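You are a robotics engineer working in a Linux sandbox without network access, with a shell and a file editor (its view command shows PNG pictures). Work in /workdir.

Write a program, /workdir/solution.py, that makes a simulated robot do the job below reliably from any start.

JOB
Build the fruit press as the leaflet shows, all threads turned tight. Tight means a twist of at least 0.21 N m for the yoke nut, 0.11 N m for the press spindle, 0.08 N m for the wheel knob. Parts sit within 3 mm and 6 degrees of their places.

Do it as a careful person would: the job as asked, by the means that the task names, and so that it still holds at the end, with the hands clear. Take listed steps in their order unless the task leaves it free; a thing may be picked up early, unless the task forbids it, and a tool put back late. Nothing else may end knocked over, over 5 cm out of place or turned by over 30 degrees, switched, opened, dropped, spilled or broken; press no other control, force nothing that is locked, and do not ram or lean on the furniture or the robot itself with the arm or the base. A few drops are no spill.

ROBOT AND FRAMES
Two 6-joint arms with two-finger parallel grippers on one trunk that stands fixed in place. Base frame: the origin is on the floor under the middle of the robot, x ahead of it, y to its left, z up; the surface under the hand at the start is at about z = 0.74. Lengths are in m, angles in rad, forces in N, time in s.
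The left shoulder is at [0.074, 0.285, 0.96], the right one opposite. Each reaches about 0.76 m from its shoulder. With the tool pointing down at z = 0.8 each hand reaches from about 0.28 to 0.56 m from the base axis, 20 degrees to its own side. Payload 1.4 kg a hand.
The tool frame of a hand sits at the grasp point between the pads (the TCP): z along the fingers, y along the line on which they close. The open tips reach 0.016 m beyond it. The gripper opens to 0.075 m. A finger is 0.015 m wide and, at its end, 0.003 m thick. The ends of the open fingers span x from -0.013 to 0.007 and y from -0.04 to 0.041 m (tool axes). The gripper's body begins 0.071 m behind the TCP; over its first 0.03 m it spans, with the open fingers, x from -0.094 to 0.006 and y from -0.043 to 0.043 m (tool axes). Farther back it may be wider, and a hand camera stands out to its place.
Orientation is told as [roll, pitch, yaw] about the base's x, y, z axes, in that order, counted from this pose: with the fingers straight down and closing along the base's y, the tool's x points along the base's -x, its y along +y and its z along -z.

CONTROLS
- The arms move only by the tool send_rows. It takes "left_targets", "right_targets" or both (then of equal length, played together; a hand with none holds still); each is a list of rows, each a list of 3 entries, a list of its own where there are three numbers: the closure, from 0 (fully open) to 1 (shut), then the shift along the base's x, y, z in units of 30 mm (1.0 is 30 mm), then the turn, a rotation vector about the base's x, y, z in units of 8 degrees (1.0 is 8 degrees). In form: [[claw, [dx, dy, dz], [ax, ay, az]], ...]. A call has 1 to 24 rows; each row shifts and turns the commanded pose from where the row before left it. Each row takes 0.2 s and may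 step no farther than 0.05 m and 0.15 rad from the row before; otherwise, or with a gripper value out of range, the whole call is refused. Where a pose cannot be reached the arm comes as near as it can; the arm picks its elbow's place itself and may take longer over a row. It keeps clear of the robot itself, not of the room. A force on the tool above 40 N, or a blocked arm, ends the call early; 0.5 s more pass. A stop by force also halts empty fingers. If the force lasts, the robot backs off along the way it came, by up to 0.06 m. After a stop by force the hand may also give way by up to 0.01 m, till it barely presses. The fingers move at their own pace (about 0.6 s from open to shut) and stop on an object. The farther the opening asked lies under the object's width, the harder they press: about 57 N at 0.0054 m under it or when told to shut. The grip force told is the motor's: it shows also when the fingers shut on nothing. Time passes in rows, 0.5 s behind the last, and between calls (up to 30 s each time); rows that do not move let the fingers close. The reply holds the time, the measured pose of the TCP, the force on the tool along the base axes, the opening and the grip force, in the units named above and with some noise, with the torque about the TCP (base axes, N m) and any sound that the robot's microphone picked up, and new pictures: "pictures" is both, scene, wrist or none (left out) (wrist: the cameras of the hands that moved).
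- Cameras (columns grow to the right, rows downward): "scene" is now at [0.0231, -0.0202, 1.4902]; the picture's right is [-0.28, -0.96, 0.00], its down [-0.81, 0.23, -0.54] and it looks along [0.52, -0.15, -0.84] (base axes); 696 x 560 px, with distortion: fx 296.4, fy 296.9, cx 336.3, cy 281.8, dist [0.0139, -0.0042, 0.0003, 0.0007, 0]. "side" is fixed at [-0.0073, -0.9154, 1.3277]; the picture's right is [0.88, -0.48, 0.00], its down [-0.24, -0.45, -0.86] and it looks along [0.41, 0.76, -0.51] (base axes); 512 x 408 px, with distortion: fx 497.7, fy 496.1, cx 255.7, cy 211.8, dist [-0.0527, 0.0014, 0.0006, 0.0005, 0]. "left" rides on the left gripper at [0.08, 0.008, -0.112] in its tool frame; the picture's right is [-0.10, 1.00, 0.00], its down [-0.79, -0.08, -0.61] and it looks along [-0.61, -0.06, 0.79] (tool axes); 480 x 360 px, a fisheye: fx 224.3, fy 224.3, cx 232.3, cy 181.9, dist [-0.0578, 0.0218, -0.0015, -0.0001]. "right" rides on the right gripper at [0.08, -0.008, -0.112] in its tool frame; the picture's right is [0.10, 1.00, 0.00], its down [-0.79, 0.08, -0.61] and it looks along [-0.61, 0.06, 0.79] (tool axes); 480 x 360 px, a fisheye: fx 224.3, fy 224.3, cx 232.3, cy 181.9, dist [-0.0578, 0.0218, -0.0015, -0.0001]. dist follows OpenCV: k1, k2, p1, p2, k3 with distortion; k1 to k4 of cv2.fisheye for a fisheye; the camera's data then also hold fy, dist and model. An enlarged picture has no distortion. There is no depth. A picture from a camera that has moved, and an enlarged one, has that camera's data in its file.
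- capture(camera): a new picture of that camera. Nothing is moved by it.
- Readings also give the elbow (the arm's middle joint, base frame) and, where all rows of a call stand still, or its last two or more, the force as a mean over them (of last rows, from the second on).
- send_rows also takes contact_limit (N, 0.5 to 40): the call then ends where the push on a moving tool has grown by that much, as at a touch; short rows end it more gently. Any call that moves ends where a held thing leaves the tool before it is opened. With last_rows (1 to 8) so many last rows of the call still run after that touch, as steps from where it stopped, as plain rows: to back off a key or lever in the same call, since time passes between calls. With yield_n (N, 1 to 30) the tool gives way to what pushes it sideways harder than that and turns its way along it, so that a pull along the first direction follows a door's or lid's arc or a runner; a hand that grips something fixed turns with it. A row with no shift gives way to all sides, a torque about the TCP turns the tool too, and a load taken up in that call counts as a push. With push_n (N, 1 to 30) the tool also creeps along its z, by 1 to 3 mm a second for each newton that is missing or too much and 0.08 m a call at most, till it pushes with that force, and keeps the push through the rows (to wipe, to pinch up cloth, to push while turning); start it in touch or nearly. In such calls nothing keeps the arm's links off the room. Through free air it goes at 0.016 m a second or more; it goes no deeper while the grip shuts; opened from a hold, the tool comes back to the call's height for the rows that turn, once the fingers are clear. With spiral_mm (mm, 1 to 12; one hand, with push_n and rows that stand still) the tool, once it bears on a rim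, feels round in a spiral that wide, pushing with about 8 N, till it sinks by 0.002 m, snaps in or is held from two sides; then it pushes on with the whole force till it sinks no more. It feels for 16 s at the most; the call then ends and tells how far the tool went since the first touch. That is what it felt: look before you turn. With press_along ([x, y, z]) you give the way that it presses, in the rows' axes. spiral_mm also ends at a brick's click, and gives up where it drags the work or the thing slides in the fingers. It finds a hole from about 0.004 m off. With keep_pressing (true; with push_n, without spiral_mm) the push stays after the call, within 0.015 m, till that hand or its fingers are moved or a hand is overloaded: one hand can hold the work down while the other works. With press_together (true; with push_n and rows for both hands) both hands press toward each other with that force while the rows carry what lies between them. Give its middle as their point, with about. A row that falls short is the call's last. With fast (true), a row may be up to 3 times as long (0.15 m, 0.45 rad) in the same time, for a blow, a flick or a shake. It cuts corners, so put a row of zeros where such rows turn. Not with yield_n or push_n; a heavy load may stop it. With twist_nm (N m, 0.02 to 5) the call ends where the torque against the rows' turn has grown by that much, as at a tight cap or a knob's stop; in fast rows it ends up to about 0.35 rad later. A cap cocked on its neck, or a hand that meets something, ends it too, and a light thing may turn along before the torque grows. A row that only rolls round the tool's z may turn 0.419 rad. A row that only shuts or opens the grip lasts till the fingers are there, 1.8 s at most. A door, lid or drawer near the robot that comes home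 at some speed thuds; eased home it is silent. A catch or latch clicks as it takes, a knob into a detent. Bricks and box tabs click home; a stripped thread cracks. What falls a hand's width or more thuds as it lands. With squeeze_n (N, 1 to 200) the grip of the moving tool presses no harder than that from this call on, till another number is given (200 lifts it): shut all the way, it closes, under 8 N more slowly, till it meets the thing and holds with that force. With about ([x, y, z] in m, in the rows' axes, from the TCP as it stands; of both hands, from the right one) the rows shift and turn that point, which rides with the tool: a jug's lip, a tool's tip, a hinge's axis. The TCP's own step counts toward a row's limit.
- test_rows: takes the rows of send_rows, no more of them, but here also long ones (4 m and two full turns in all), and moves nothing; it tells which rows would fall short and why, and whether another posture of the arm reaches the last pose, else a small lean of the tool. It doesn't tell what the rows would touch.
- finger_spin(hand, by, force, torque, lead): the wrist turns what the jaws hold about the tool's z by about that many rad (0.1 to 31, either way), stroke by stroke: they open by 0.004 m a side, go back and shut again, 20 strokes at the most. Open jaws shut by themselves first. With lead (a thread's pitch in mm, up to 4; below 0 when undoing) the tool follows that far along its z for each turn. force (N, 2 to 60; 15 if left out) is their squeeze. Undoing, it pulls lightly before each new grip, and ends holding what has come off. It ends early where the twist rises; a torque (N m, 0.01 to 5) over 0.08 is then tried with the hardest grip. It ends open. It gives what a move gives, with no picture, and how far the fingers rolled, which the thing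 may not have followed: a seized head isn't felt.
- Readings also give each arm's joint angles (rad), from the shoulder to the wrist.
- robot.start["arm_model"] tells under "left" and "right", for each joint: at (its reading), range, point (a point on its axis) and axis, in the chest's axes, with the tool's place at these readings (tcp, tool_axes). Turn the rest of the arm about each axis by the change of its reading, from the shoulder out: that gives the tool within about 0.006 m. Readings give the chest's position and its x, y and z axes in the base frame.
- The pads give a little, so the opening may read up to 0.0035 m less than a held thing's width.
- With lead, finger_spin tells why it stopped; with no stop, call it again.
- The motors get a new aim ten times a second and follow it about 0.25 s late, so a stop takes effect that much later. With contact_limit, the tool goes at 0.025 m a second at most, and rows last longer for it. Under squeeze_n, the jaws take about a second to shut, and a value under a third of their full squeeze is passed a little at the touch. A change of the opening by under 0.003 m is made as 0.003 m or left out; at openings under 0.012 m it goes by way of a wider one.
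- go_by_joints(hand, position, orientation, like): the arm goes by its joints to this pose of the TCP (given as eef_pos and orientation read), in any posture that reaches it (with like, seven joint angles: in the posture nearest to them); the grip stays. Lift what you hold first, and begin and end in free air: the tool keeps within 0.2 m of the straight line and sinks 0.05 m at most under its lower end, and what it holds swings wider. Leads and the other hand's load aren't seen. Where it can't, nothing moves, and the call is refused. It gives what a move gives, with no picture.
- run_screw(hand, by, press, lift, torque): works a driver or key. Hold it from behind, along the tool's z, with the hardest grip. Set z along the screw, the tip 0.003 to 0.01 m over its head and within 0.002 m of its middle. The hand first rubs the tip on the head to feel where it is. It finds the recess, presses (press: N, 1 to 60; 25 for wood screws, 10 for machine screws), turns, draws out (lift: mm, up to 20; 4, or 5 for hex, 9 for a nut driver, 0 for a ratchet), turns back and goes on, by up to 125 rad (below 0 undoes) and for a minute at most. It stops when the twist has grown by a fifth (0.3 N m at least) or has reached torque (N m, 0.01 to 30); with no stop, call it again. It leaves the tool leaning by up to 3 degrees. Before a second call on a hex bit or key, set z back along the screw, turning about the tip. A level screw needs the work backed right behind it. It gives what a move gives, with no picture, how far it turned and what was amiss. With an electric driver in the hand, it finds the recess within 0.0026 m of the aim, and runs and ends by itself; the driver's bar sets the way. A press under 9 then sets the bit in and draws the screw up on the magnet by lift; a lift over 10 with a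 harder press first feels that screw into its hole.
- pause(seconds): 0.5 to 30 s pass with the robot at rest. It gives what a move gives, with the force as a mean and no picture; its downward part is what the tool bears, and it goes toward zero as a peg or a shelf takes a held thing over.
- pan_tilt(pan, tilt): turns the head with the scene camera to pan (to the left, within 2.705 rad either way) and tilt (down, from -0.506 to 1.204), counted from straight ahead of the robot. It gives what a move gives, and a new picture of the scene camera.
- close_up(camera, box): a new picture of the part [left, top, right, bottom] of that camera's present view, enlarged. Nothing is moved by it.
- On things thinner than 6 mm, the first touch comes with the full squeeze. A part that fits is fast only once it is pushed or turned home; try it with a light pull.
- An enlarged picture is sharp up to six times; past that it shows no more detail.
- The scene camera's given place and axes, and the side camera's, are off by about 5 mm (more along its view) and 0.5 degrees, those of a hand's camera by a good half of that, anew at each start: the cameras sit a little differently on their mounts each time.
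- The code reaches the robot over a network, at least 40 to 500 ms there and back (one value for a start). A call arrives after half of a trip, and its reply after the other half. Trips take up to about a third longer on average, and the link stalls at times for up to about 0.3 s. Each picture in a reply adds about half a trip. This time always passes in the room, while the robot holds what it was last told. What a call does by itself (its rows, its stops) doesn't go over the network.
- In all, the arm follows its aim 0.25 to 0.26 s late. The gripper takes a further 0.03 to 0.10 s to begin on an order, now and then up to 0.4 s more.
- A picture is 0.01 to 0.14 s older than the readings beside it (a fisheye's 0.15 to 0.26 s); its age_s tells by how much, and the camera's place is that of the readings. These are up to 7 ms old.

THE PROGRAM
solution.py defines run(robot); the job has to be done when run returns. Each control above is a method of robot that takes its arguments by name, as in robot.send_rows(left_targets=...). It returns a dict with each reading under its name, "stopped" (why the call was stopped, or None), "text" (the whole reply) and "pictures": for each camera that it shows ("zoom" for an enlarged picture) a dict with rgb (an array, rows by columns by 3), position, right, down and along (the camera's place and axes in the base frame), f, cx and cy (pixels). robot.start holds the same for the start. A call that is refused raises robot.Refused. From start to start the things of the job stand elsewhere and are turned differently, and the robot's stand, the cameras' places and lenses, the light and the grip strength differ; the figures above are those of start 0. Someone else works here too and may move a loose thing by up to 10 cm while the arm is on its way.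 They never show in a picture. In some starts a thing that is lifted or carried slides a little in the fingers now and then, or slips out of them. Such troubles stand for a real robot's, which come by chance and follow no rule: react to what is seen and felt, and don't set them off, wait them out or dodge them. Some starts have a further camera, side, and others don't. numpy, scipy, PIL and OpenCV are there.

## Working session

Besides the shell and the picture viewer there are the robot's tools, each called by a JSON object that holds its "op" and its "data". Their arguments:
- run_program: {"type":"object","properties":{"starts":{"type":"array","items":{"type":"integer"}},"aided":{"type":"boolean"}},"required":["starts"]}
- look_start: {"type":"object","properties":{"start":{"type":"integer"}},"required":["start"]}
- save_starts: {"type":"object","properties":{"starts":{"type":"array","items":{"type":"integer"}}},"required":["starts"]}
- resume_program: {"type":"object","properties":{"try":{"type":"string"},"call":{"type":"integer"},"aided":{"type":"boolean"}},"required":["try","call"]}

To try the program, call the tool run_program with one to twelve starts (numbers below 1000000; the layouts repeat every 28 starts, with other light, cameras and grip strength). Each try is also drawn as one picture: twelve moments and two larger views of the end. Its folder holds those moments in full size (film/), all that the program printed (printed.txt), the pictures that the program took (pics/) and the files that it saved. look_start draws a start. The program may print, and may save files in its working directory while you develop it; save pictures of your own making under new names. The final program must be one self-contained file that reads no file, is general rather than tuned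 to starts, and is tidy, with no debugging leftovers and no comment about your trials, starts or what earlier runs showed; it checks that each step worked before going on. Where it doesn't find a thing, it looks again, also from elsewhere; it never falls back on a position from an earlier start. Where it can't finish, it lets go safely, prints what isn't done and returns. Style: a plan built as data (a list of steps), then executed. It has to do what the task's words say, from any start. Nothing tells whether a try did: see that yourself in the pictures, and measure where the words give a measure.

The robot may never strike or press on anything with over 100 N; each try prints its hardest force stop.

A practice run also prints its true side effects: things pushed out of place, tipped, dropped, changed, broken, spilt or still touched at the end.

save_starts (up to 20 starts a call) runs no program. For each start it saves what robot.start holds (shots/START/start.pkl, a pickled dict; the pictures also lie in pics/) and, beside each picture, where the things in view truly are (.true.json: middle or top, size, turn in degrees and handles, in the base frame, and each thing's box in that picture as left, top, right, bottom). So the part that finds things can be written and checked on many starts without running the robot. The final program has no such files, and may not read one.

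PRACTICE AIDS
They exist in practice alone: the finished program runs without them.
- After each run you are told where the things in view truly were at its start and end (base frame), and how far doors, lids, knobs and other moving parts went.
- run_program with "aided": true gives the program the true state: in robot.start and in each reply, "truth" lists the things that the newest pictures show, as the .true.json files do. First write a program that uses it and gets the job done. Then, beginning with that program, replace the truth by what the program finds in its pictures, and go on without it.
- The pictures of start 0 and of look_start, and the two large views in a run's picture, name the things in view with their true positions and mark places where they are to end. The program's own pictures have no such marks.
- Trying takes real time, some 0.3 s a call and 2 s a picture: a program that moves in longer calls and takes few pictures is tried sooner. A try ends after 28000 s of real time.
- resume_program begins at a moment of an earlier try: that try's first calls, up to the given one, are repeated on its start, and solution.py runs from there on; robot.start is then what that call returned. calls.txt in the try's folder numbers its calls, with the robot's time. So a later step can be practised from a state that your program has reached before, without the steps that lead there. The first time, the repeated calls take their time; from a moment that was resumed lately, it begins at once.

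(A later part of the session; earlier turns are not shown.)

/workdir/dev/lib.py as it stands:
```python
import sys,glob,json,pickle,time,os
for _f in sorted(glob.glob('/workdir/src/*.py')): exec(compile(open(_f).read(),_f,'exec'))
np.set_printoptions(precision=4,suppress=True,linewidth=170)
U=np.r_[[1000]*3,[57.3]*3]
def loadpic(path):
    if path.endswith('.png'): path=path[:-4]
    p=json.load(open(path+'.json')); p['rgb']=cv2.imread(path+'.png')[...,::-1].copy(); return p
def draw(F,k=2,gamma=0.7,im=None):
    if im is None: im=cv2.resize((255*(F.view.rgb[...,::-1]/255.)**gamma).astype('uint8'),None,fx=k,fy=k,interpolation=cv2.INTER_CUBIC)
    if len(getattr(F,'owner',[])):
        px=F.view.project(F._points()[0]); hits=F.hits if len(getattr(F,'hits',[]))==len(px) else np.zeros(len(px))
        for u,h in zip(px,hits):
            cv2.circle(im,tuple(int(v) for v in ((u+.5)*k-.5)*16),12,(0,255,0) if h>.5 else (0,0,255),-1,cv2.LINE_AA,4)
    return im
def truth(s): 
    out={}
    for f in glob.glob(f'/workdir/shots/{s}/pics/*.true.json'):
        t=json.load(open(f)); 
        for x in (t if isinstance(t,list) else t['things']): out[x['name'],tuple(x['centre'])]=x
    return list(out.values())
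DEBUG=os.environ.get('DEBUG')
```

```bash
cd /workdir; wc -l src/*.py dev/*.py; cat src/j_job.py
```

```text
   173 src/a_geometry.py
   187 src/b_solids.py
   115 src/c_parts.py
   286 src/d_vision.py
   106 src/e_survey.py
   256 src/f_world.py
    62 src/g_head.py
   261 src/h_arm.py
   298 src/i_planner.py
   307 src/j_job.py
    38 src/k_plan.py
    54 dev/ba.py
    22 dev/c1.py
    14 dev/c2.py
    46 dev/cam.py
    14 dev/crop.py
     6 dev/d1.py
    26 dev/d2.py
    11 dev/d3.py
     7 dev/d4.py
    37 dev/dims.py
    18 dev/e1.py
    36 dev/e2.py
     8 dev/e3.py
    11 dev/e4.py
     6 dev/ed.py
    17 dev/f1.py
    12 dev/f2.py
    20 dev/f3.py
    18 dev/g1.py
    47 dev/g2.py
    12 dev/h1.py
    81 dev/kin.py
    21 dev/lib.py
     4 dev/lt.py
     1 dev/mont_path.py
    44 dev/p1.py
    16 dev/q1.py
    32 dev/q2.py
    10 dev/q3.py
    10 dev/q4.py
    17 dev/q5.py
    10 dev/q6.py
     8 dev/q7.py
    12 dev/q8.py
    21 dev/q9.py
    13 dev/s1.py
    24 dev/s2.py
    67 dev/shapes_p.py
    18 dev/sm.py
    22 dev/t1.py
    14 dev/t2.py
    24 dev/t3.py
    22 dev/truthw.py
     9 dev/w1.py
    98 dev/wrap.py
    37 dev/xscrew.py
  3166 total


# ---------------------------------------------------------------- doing the steps

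class Missing(Failed):
    """A thing is not where it was thought to be."""

    def __init__(self, thing):
        super().__init__(f'the {thing.name} is not where it was')
        self.thing = thing


class Job:
    PARKED = {'left': np.array([-0.35, -0.3, 0.97, 1.37, 0, 0]), 'right': np.array([0, -0.3, 0.97, 1.37, 0, 0])}
    HOLD_DOUBTS = (doubt((1.5, 0.5, 0.3), (1, 2, 1)), doubt((4, 0.7, 4), (2, 8, 2)))      # as taken; after a slide
    HOVER, PRESS = 5 * MM, 3 * MM
    PROBES = [(0, 0), (0, 0)] + [radius * heading(2.4 * k)[:2] for k, radius in enumerate(np.sqrt(np.linspace(0.5, 6, 22)))]

    def __init__(self, robot):
        self.world, self.arms = World(), [Arm(robot, hand) for hand in HANDS]
        self.head, self.planner = Head(robot, self.world), Planner(self.world, self.arms)

    # ---- getting about

    def travel(self, arm, T, opening=None):
        for other in self.arms:
            if other is not arm:
                self.park(other)
        up, onward = self.planner.route(arm, T, opening)
        if up:
            arm.follow(up)
        if opening:
            arm.set_opening(opening)
        arm.arrive(onward[:-1], T)

    def park(self, arm):
        if not arm.parked:
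            up, onward = self.planner.route(arm, arm.calibration.pose_at(self.PARKED[arm.hand]))
            if up:
                arm.follow(up)
            arm.follow(onward, exact=False)
            arm.parked = True

    # ---- looking

    def look(self, arm, wanted=(), points=None):
        """Takes a picture with the hand's camera and learns from it where the hand, its load and the things are."""
        view = arm.picture(points)
        camera = arm.calibration.freedom(arm.motors, arm.sides)
        view.pose, screens = arm.pose @ arm.mount, arm.screens()
        if arm.held:
            self.find_load(arm, view, screens)
            screens.append(Item(arm.held.kind.shape, arm.pose @ arm.hold, rides=True))
        fit = self.world.fit(view, camera, screens, wanted)
        if fit:
            mine = fit.columns[camera]
            arm.calibration.learn(arm.sides, camera, fit.amounts[mine], fit.covariance[mine, mine])
            view.pose = arm.pose @ arm.mount
        return view

    def find_load(self, arm, view, screens):
        """Measures how the thing in the hand lies there."""
        if arm.emptied:
            raise Blocked(f'the {arm.held.name} has slipped out of the {arm.hand} hand')
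        for doubts, hold in zip(self.HOLD_DOUBTS, (arm.first_hold, arm.hold)):
            item = Item(arm.held.kind.shape, arm.pose @ hold, (Freedom(arm.pose @ pose(PAD), np.diag(doubts)),))
            fit = Fit(view, [item], None, screens).search()
            if item.fits and np.abs(fit.amounts).max() < 3:
                arm.hold = inv(arm.pose) @ fit.pose_of(item)
                arm.first_hold = arm.first_hold if doubts is self.HOLD_DOUBTS[0] else arm.hold
                return

    def sight(self, arm, thing, points):
        """A look that has to show the thing, or something that rests on it."""
        def shows(points, share):
            for link in thing.stack:
                link.loosen(share)
            view = self.look(arm, thing.stack, points)
            if thing.doubt[5] > 20 * DEG:
                self.world.find_turn(thing, view, arm.screens())
            return any(other.shown for other in self.world.things if thing in other.stack)
        if not (shows(points, 0.4) or shows(points, 1.5) or (shows(None, 3) and shows(points, 0.4))):
            raise Missing(thing)

    def calibrate(self, arm):
        """Looks at the things on the arm's side from a few places, which shows the errors of its joints."""
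        near = sorted(self.world.located(), key=lambda thing: norm(thing.middle - SHOULDER[arm.hand]))
        middle = np.mean([thing.middle for thing in near[:4]] + [self.world.base.middle] * 3, 0)
        for side in (0, 0.9, -0.9, 0.4, -0.4):
            T = self.planner.outlook(arm, middle, side)
            if T is not None and arm.calibration.looks < 3:
                self.travel(arm, T, 0.07)
                self.look(arm)
        if arm.calibration.looks < 2:
            raise Failed(f'the {arm.hand} camera does not show the parts')

    def prepare(self):
        for arm in self.arms:
            arm.find_fingers()
            arm.follow(np.linspace(arm.joints, self.PARKED[arm.hand], 14)[1:], exact=False)
            arm.parked = True
        self.head.survey()

    # ---- taking and putting

    def reach_for(self, thing, grasp):
        """Shuts the fingers on a thing; gives its pose in the hand, or None where it lies too unlike what was planned."""
        arm, hold = grasp.arm, inv(grasp.pose) @ thing.pose
        if arm.calibration.looks < 2:
            self.calibrate(arm)

        def over(height):
            return raised(thing.pose @ inv(hold), height)
        terrain = self.world.terrain()
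        low = self.planner.rise(apply(over(0), hand_clouds(grasp.opening)[0]), terrain, 15) - 5 * MM
        high = max(low, self.planner.headroom(arm, over(0), arm.cloud(grasp.opening), terrain))
        self.travel(arm, over(high), grasp.opening)
        self.look(arm)
        for _ in range(3):
            self.sight(arm, thing, np.vstack([apply(thing.pose, thing.kind.shape.skin[::5]), arm.pose[:3, 3]]))
            change = twist_of(inv(grasp.pose) @ over(0))
            if norm(change[:3]) > 15 * MM or norm(change[3:]) > 7 * DEG:
                return None
            miss = arm.miss(over(low))
            arm.settle(over(low), 0.3 * grasp.gap)
            if miss < 2 * grasp.gap:
                break
        arm.follow(arm.straight(over(0), 8 * MM), still=1)
        if arm.miss(over(0)) > 4 * MM:
            raise Blocked(f'the fingers do not get around the {thing.name}')
        arm.resume(1.0)
        aside = apply(inv(arm.pose) @ over(0), PAD) - PAD
        arm.jaws(0)
        if not -4.5 * MM < arm.opening - grasp.width < 2.5 * MM:
            arm.jaws(grasp.opening)
            raise Missing(thing)
        return shifted(hold, aside * [1, 0, 1])

    def put(self, thing, move):
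        arm, grasp, place, fold, shape = move.give.arm, move.give, move.place, move.fold, thing.kind.shape

        def over(height, aside=(0, 0)):
            seat = shifted(place.entry @ fold, np.r_[aside, height])
            return self.planner.holding(arm, seat, grasp)

        def look(height):
            points = apply(place.entry @ fold, shape.skin[::5])
            points = np.vstack([points + UP * height, points, apply(arm.pose @ arm.hold, shape.skin[::5])])
            points = np.vstack([points[points[:, 2] < points[:, 2].min() + height + 0.03], arm.pose[:3, 3]])
            if place.support:
                self.sight(arm, place.support.stack[0], points)
            else:
                self.look(arm, (), points)

        def height():
            return (arm.pose @ arm.hold)[2, 3] - place.entry[2, 3]
        top = max([0, *(gate for gate, _ in place.gates)]) + self.HOVER
        high = max(top, self.planner.headroom(arm, over(0), arm.cloud(), self.world.terrain()))
        self.travel(arm, over(high))
        look(high)
        aside = (0, 0)
        for gate, play in place.gates or ((0, 5 * MM),):
            for attempt, probe in enumerate(self.PROBES):
                aside = np.array(probe) * min(play, 1.2 * MM)
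                if attempt % 4 == 0 and (play < 3 * MM or attempt):
                    arm.settle(over(gate + self.HOVER), 2 * MM)
                    look(gate + self.HOVER)
                depth = min(7 * MM, gate + self.PRESS)
                arm.come_down(over(gate - depth, aside), depth + 9 * MM)
                if gate < 2 * MM or height() < gate - min(3.5 * MM, gate / 2):
                    break
            else:
                raise Failed(f'the {thing.name} does not go in')
        for press in (self.PRESS, 3 * self.PRESS):
            if height() > MM or press == self.PRESS:
                arm.follow(arm.straight(over(-press, aside), 4 * MM), still=1)
        if height() > 2.5 * MM:
            raise Failed(f'the {thing.name} does not go all the way down')
        if place.thread:
            self.screw(arm, grasp, place)
        self.release(arm, grasp.opening, place.pose @ fold, place)
        self.back_off(arm, thing)

    def release(self, arm, opening, T, place):
        arm.resume(1.0)
        arm.jaws(opening)
        arm.held.put(T, place.support, place.slack)
        arm.held = None

    def back_off(self, arm, thing):
        """Lifts the open hand off a thing and looks at it."""
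        height = self.planner.rise(apply(arm.pose, hand_clouds(arm.opening)[0]), self.world.terrain(), 15)
        T = raised(arm.pose, height)
        arm.follow(arm.straight(T, 8 * MM), still=1)
        self.sight(arm, thing, apply(thing.pose, thing.kind.shape.skin[::5]))

    def carry(self, thing, move):
        """Makes a move. Where the thing cannot be put in its place, it goes back to where it came from."""
        arm, width = move.take.arm, move.take.width
        hold = self.reach_for(thing, move.take)
        if hold is None:
            return
        origin = next((home for home in self.world.homes(thing) if self.sits(thing, home)), Place(thing.support, thing.local))
        arm.held, arm.held_width, arm.hold, arm.first_hold, thing.local = thing, width, hold, hold, None
        try:
            self.put(thing, move)
        except Failed:
            if arm.held and not arm.emptied:
                self.put(thing, Move(move.take, move.take, origin, 0))
            raise

    def screw(self, arm, grasp, place):
        raise KeyError('no screwing yet')

    # ---- the base

    def bring_base_near(self):
        """One move toward having the base where the hands reach over it; true once it is there."""
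        base = self.world.base
        goal, in_way = self.planner.site()
        if in_way:
            way = [(BASE.shape, blend(base.pose, goal, share)) for share in np.linspace(0, 1, 7)]
            self.carry(in_way[0], self.planner.move_aside(in_way[0], way, goal[:3, 3]))
        elif not np.allclose(goal, base.pose):
            self.pull(self.planner.pull(goal), goal[:3, 3] - base.pose[:3, 3])
        else:
            return True

    def pull(self, grasp, shift):
        """Drags the base by its rim, with a pull that grows till it follows."""
        arm, base = grasp.arm, self.world.base
        if self.reach_for(base, grasp) is None:
            return
        start, before, way, force, done = arm.pose, base.pose, shift / norm(shift), 4.0, 0.0
        for _ in range(40):
            aim = min(done + 0.015, norm(shift))
            joints = arm.joints_for(shifted(start, way * aim))
            try:
                arm.follow([joints], lead=jacobian(arm.hand, joints)[:3].T @ (way * force + UP * 6) / arm.STIFFNESS, still=1)
            except Blocked:
                break
            done = (arm.pose[:3, 3] - start[:3, 3]) @ way
            force += (aim - done - 2 * MM) * 130
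            if done > norm(shift) - 5 * MM or force > 25:
                break
        done = (arm.pose[:3, 3] - start[:3, 3]) @ way
        arm.follow([arm.joints_for(shifted(start, way * done))], still=1)
        base.put(shifted(before, (arm.pose[:3, 3] - start[:3, 3]) * [1, 1, 0]), None, ON_TABLE)
        base.loosen(2)
        arm.resume(1.0)
        arm.jaws(grasp.opening)
        self.back_off(arm, base)

    # ---- the steps

    def sits(self, thing, place):
        if not thing.located or thing.support is not place.support:
            return False
        off = inv(place.local) @ thing.local
        askew = abs(wrap(yaw_of(off), 2 * np.pi / thing.kind.folds)) if thing.kind.looks and not place.thread else 0
        return norm(off[:3, 3]) < 2.8 * MM and max(tilt_of(off), askew) < 5.5 * DEG

    def done(self, step):
        return any(self.sits(step.thing, place) and (step.thing.tight or not place.thread) for place in step.places)

    def find_again(self, thing):
        """Looks for a thing that is not where it was; or for what it rests on, if that has gone with it."""
        gone = next(link for link in thing.stack if link is thing or not link.shown)
        gone.support = gone.local = None
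        for arm in self.arms:
            self.park(arm)
        self.head.survey()
        if not gone.located:
            raise Failed(f'the {gone.name} cannot be found')

    def persist(self, action, tries=6):
        """Repeats an action, with what it takes to make up for a mishap, till it tells that it is done."""
        trouble = Failed('too many attempts')
        for _ in range(tries):
            try:
                if action():
                    return
            except Failed as mishap:
                trouble = mishap
                self.recover(mishap)
        raise trouble

    def recover(self, mishap):
        for arm in self.arms:
            if arm.emptied:
                lost, arm.held = arm.held, None
                lost.support = None
                self.find_again(lost)
        if any(arm.held for arm in self.arms):
            raise mishap
        if isinstance(mishap, Missing):
            self.find_again(mishap.thing)

    def do(self, step):
        thing = step.thing
        free = [place for place in step.places
                if not any(self.sits(other, place) for other in self.world.things if other is not thing)]

        def attempt():
            self.carry(thing, self.planner.move(thing, free))
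            return self.done(step)
        self.persist(attempt)
```

```bash
cd /workdir; cat src/k_plan.py; cat dev/xscrew.py; cat dev/wrap.py
```

```text
# ---------------------------------------------------------------- the plan

@dataclass
class Step:
    text: str
    thing: Thing
    places: list                # any of these that is still free will do


def make_plan(world):
    """The steps of the leaflet, in its order."""
    def places(support, poses, gates_mm, thread=None):
        return [Place(support, local, tuple(np.array(gates_mm) * MM), thread) for local in poses]
    base, sieve, spindle = world.base, world.sieve, world.spindle
    pocket_depth, cap_top = SIEVE_TOP - SIEVE_FLOOR, DISH_FLOOR + SIEVE_FLOOR + BLOCK_TOP - CAP_SOCKET + CAP_HEIGHT
    pockets = places(sieve, around(10, at(STAVE_RING, z=SIEVE_FLOOR)), [(STAVE_LENGTH, 4), (pocket_depth, 1)])
    studs = places(base, around(2, at(POST_X, z=POST_SHOULDER + YOKE_TOP)), [(NUT_LEAD_IN, 1.2)],
                   Thread(0.21, (STUD_TOP - NUT_LEAD_IN - POST_SHOULDER - YOKE_TOP) * MM, 1.5 * MM))
    spindle_thread = Thread(0.11, (POST_SHOULDER + BUSH_TOP - THREAD_FOOT - cap_top) * MM, 4 * MM)
    knob_thread = Thread(0.08, (SPINDLE_TOP - HEX_TOP - HUB_TOP) * MM, 1.5 * MM)
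    return [
        Step('lay the sieve in the dish', sieve, places(base, [at(z=DISH_FLOOR)], [(4.1, 1.5)])),
        *[Step(f'stand {stave.name} in a pocket', stave, pockets)
          for stave in sorted(world.staves, key=lambda stave: -stave.middle[0])],
        Step('set the hoop over the staves', world.hoop,
             places(sieve, [at(z=SIEVE_FLOOR + STAVE_LENGTH - HOOP_SKIRT)], [(HOOP_SKIRT, 1.5)])),
        Step('lower the block into the basket', world.block,
             places(sieve, [at(z=SIEVE_FLOOR)], [(STAVE_LENGTH + 3, 3), (pocket_depth, 2.5)])),
        Step('set the cap on the block', world.cap, places(world.block, [at(z=BLOCK_TOP - CAP_SOCKET)], [(CAP_SOCKET, 1)])),
        Step('lay the yoke on the posts', world.yoke,
             places(base, [at(z=POST_SHOULDER)], [(STUD_TOP - POST_SHOULDER, 0.6)])),
        *[Step(f'screw the {nut.name} tight', nut, studs) for nut in world.nuts],
        Step('screw the spindle down tight', spindle, places(base, [at(z=cap_top)], [(THREAD_FOOT, 1)], spindle_thread)),
        Step('set the wheel on the spindle', world.wheel,
             places(spindle, [at(z=HEX_TOP)], [(SPINDLE_TOP - HEX_TOP, 2.5), (SQUARE_TOP - HEX_TOP, 0.6)])),
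        Step('screw the knob tight', world.knob, places(spindle, [at(z=HEX_TOP + HUB_TOP)], [(0, 0.6)], knob_thread))]
from wrap import *
def xscrew(job,arm,grasp,place,limit=1.5):
    save('screw',(arm,grasp,place))
    w=job.world; nut=arm.held; pitch=place.thread.pitch; axis=place.pose[:3,3]
    start=arm.calibration.pose_at(arm.target); start=shifted(start,place.entry[:3,3]-(start@arm.hold)[:3,3])
    stroke=np.pi/3*min(3,job.planner.sweep(arm,start,axis,-1)//(np.pi/3)); log('AT stroke',stroke)
    def path(a0,a1,z0,z1,step):
        n=int(abs(a1-a0)/step)+1
        return arm.joints_for(np.array([raised(turned_about(start,axis,-a),z) for a,z in zip(np.linspace(a0,a1,n+1)[1:],np.linspace(z0,z1,n+1)[1:])]))
    def lag(): return np.degrees(wrap(yaw_of(arm.pose)-yaw_of(arm.calibration.pose_at(arm.target))))
    def where(t):
        p=twist_of(inv(place.pose)@arm.pose@arm.hold)*U
        log('AT',t,fmt(p[:3]),f'yaw {np.degrees(wrap(yaw_of(start)-yaw_of(arm.pose)-1.5)+1.5):.1f} lag {lag():.1f} M {arm.moment[2]:.2f} F',fmt(arm.force,0),f'w {arm.opening*1e3:.1f}')
        assert abs(arm.opening-arm.held_width)<4*MM,'lost'
    def see(h,yaw):
        T=raised(place.pose,h); T[:3,:3]=yaw; nut.put(T,place.support,doubt((.15,.15,1.5),(.3,.3,4))); arm.held=None
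        job.look(arm,[nut],apply(nut.pose,nut.kind.shape.skin)); assert nut.shown,'not shown'
        h=nut.pose[2,3]-place.pose[2,3]; log('AT seen',round(h*1e3,1)); nut.local=None; arm.held=nut; return h
    h=place.thread.travel; press=3*MM; tight=0
    for k in range(30):
        z=h-place.thread.travel-press; dz=pitch*stroke/2/np.pi
        if h>2.5*dz+MM:
            arm.follow(path(0,stroke,z,z-dz,.41 if k else .14),exact=False,fast=bool(k),jaws=0); where(f'turned {k}')
        else:
            a=0; n=0
            while a<stroke-.01:
                s=min(np.pi/6 if not tight else .035,stroke-a)
                try: arm.follow(path(a,a+s,z-dz*a/stroke,z-dz*(a+s)/stroke,.06),exact=False,jaws=0 if a==0 else None,**(dict(still=2) if tight else dict(twist_nm=.1)))
                except Blocked as e:
                    tight=1; where('blocked'); a=wrap(yaw_of(start)-yaw_of(arm.pose)-1.5)+1.5; continue
                a+=s; where(f'a {a:.2f}'); n+=tight
                if abs(arm.moment[2])>.15: tight=1
                if abs(arm.moment[2])>limit or 'crack' in G['last']['text'] or n>40: return
        R=(arm.pose@arm.hold)[:3,:3]; R=rz(yaw_of(R)); h-=dz; z-=dz
        arm.follow(path(stroke,0,z,z,.41),exact=False,fast=True,jaws=grasp.opening,still=1); h=see(h,R)
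        arm.hold=arm.hold@at(R=rz(-stroke))
Job.screw=xscrew
import lib
from lib import *
import gzip,hashlib,traceback
KINDS={k.name:k for k in vars(lib).values() if isinstance(k,Kind)}
G=dict(n=0,job=None,fits=[],last=None,pic=0)
def log(*a):
    with open('log.txt','a') as f: print(f"[{G['n']}]",*a,file=f)
def crash():
    t=traceback.format_exc(); log(t); print(f"[{G['n']}]",t.strip().split('\n')[-1][:100])
class Proxy:
    def __init__(s,r): s._r=r; s.start=r.start; s.Refused=r.Refused
    def __getattr__(s,name):
        f=getattr(s._r,name)
        def g(**k):
            r=f(**k); G['n']+=1
            if 'left_eef_pos' not in r:
                os.makedirs('looks',exist_ok=True); p=dict(next(iter(r['pictures'].values()))); p['rgb']=cv2.imencode('.png',p['rgb'])[1]; pickle.dump(p,open(f"looks/{G['n']:04d}.pic",'wb')); return r
            G['last']=r; G['nm']=G['n']
            extra=[l for l in r.get('text','').split('\n') if not l.startswith(('left_','right_','time','chest','head')) and 'joints allow' not in l and 'stops so far' not in l and 'icture' not in l and l.strip()]
            if extra or r.get('stopped'): log('TEXT',r.get('stopped'),' | '.join(extra)[:400])
            return r
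        return g
def key(r): return hashlib.md5(repr([r['time'],list(r['left_eef_pos']),list(r['right_eef_pos'])]).encode()).hexdigest()[:12]
def save(tag,extra=None,path=None):
    job=G['job']
    for a in job.arms: a.lens.rgb=a.lens.gx=a.lens.gy=None
    class P(pickle.Pickler):
        def persistent_id(s,o): return 'robot' if isinstance(o,Proxy) else o.name if isinstance(o,Kind) and o.name in KINDS else None
    os.makedirs('/workdir/states',exist_ok=True); k=key(G['last'])
    with gzip.open(path or f'/workdir/states/{k}.pkl','wb',1) as f: P(f).dump((job,G['nm'],extra))
    if not path: log('STATE',tag,k,'call',G['nm'],'t',G['last']['time'])
def load(k,robot=None):
    class P(pickle.Unpickler):
        def persistent_load(s,i): return robot if i=='robot' else KINDS[i]
    with gzip.open(k if '/' in k else f'/workdir/states/{k}.pkl','rb') as f: return P(f).load()
def hook(cls,name,before=None,after=None):
    f=getattr(cls,name)
    def g(s,*a,**k):
        if before: before(s,*a,**k)
        r=f(s,*a,**k)
        if after: after(s,r,*a,**k)
        return r
    setattr(cls,name,g)
def fmt(x,d=1): return '('+' '.join(f'{v:.{d}f}' for v in x)+')'
def ms(i): return f'{i.seen}/{i.match*100:.0f}/{i.weakest*100:.0f}'
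def sent(a,r,rows,**k):
    T=a.calibration.pose_at(a.target); P=a.pose
    log(f' {a.hand[0]} rows{len(rows)} z{(P[2,3]-TABLE_Z)*1e3:.0f} lag',fmt((apply(P,PAD)-apply(T,PAD))*1e3),fmt(np.degrees(rlog(P[:3,:3]@T[:3,:3].T))),'F',fmt(a.force,0),'M',fmt(a.moment,2),f'w{a.opening*1e3:.1f}')
def refined(f,r,*a,**k):
    if f not in G['fits']: G['fits'].append(f)
def before_look(j,arm,*a,**k):
    if isinstance(arm.robot,Proxy): os.makedirs('looks',exist_ok=True); save('',(arm,a,k),f"looks/{G['n']+1:04d}.pkl")
    G['fits']=[]; G['was']=(arm.pose,arm.hold,{t:t.pose for t in j.world.located()}); G['t0']=time.process_time()
def after_look(j,view,arm,wanted=(),points=None):
    P,H,was=G['was']; ts=[t for t in j.world.things if t.sighting and t.sighting.seen>=12 and t.located]; ts=sorted(ts,key=lambda t:(t not in wanted,-t.sighting.seen))[:4]
    s=' '.join(f"{t.name.split()[-1]}:{ms(t.sighting)}"+(fmt((t.middle-apply(was[t],t.kind.shape.centre))*1e3) if t in wanted else '') for t in ts)
    mine=[f for f in G['fits'] if f.camera is None]
    h=f" held {ms(mine[-1].items[0])} d"+fmt(twist_of(pose(-PAD)@arm.hold@inv(H)@pose(PAD))*U) if arm.held and mine else ''
    log(' LOOK',arm.hand[0],'corr',fmt((arm.pose[:3,3]-P[:3,3])*1e3),fmt(np.degrees(rlog(arm.pose[:3,:3]@P[:3,:3].T))),s+h,f"{time.process_time()-G['t0']:.1f}s")
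    items=[Item(t.kind.shape,t.pose) for t in j.world.in_view(view)]+([Item(arm.held.kind.shape,arm.pose@arm.hold)] if arm.held else [])
    if items:
        F=Fit(view,items,None,arm.screens()); F._sample()
        if len(F.owner):
            px,nn,_=F._linearise(); wh,st=view.edges_across(px,nn,2.5); F.hits=(np.minimum(2*st,1)*np.exp(-.5*(wh/.9)**2)).max(1)
        os.makedirs('ov',exist_ok=True); cv2.imwrite(f"ov/{G['n']:04d}.jpg",draw(F,1.5),[1,88])
hook(Arm,'_send',after=sent); hook(Fit,'refine',after=refined); hook(Job,'look',before_look,after_look)
def bcarry(j,thing,m): log('CARRY',thing.name,m.take.arm.hand,f'tilt {np.degrees(tilt_of(m.take.pose)):.0f}/{np.degrees(tilt_of(m.give.pose)):.0f} gaps {m.take.gap*1e3:.0f}/{m.give.gap*1e3:.0f} cost {m.cost:.1f} to',m.place.support.name if m.place.support else 'table',fmt(m.place.local[:3,3]*1e3,0)); save('carry')
def acarry(j,r,thing,m):
    if thing.located: log('PLACED',thing.name,fmt(twist_of(inv(m.place.pose@m.fold)@thing.pose)*U))
hook(Job,'carry',bcarry,acarry)
hook(Job,'put',lambda j,t,m:save('put',(t,m)))
hook(Job,'screw',lambda j,*a:save('screw',a))
hook(Job,'pull',lambda j,g,s:(log('PULL',fmt(s*1e3)),save('pull')))
hook(Arm,'find_fingers',after=lambda a,r:log('fingers',a.hand,r,fmt(a.mount[:3,3]*1e3)))
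hook(Job,'find_again',lambda j,t:log('MISSING',t.name),lambda j,r,t:log('FOUND',fmt(t.pose[:3,3]*1e3,0)))
hook(Job,'recover',lambda j,m:(log('NOTE mishap',m),save('recover',str(m))))
def begin(robot):
    robot=Proxy(robot); G['last']=robot.start
    if robot.start['time']==0:
        job=G['job']=Job(robot); job.prepare(); log('missing',[t.name for t in job.world.things if not t.located]); save('prepared'); return job,None
    k=key(robot.start)
    if not os.path.exists(f'/workdir/states/{k}.pkl'):
        c=[(abs(float(l.split()[-1])-robot.start['time']),-int(f.split('/')[-2][:3]),l.split()[3]) for f in glob.glob(f'/workdir/runs/*_start{START()}/log.txt') for l in open(f) if '] STATE' in l]
        k=min(c)[2]; log('nearest state',min(c))
    job,G['n'],extra=load(k,robot); G['job']=job; G['nm']=G['n']
    for a in job.arms:
        m=a.motors; a.take(robot.start); log('resumed',fmt(np.degrees(a.motors-m),2))
    return job,extra

def START(): return int(os.getcwd().split('start')[-1].split('_')[0])
class Replay:
    def __init__(s,d,n): s.d,s.n=d,n
    def pic(s):
        p=pickle.load(open(f'{s.d}/looks/{s.n:04d}.pic','rb')); p['rgb']=cv2.imdecode(p['rgb'],1); s.n+=1; return p
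    def capture(s,camera): return {'pictures':{camera:s.pic()}}
    def close_up(s,**k): return {'pictures':{'zoom':s.pic()}}
def replay(d,n):
    job,_,(arm,a,k)=load(f'{d}/looks/{n:04d}.pkl',Replay(d,n)); G['job']=job; G['n']=n; return job,arm,a,k
```

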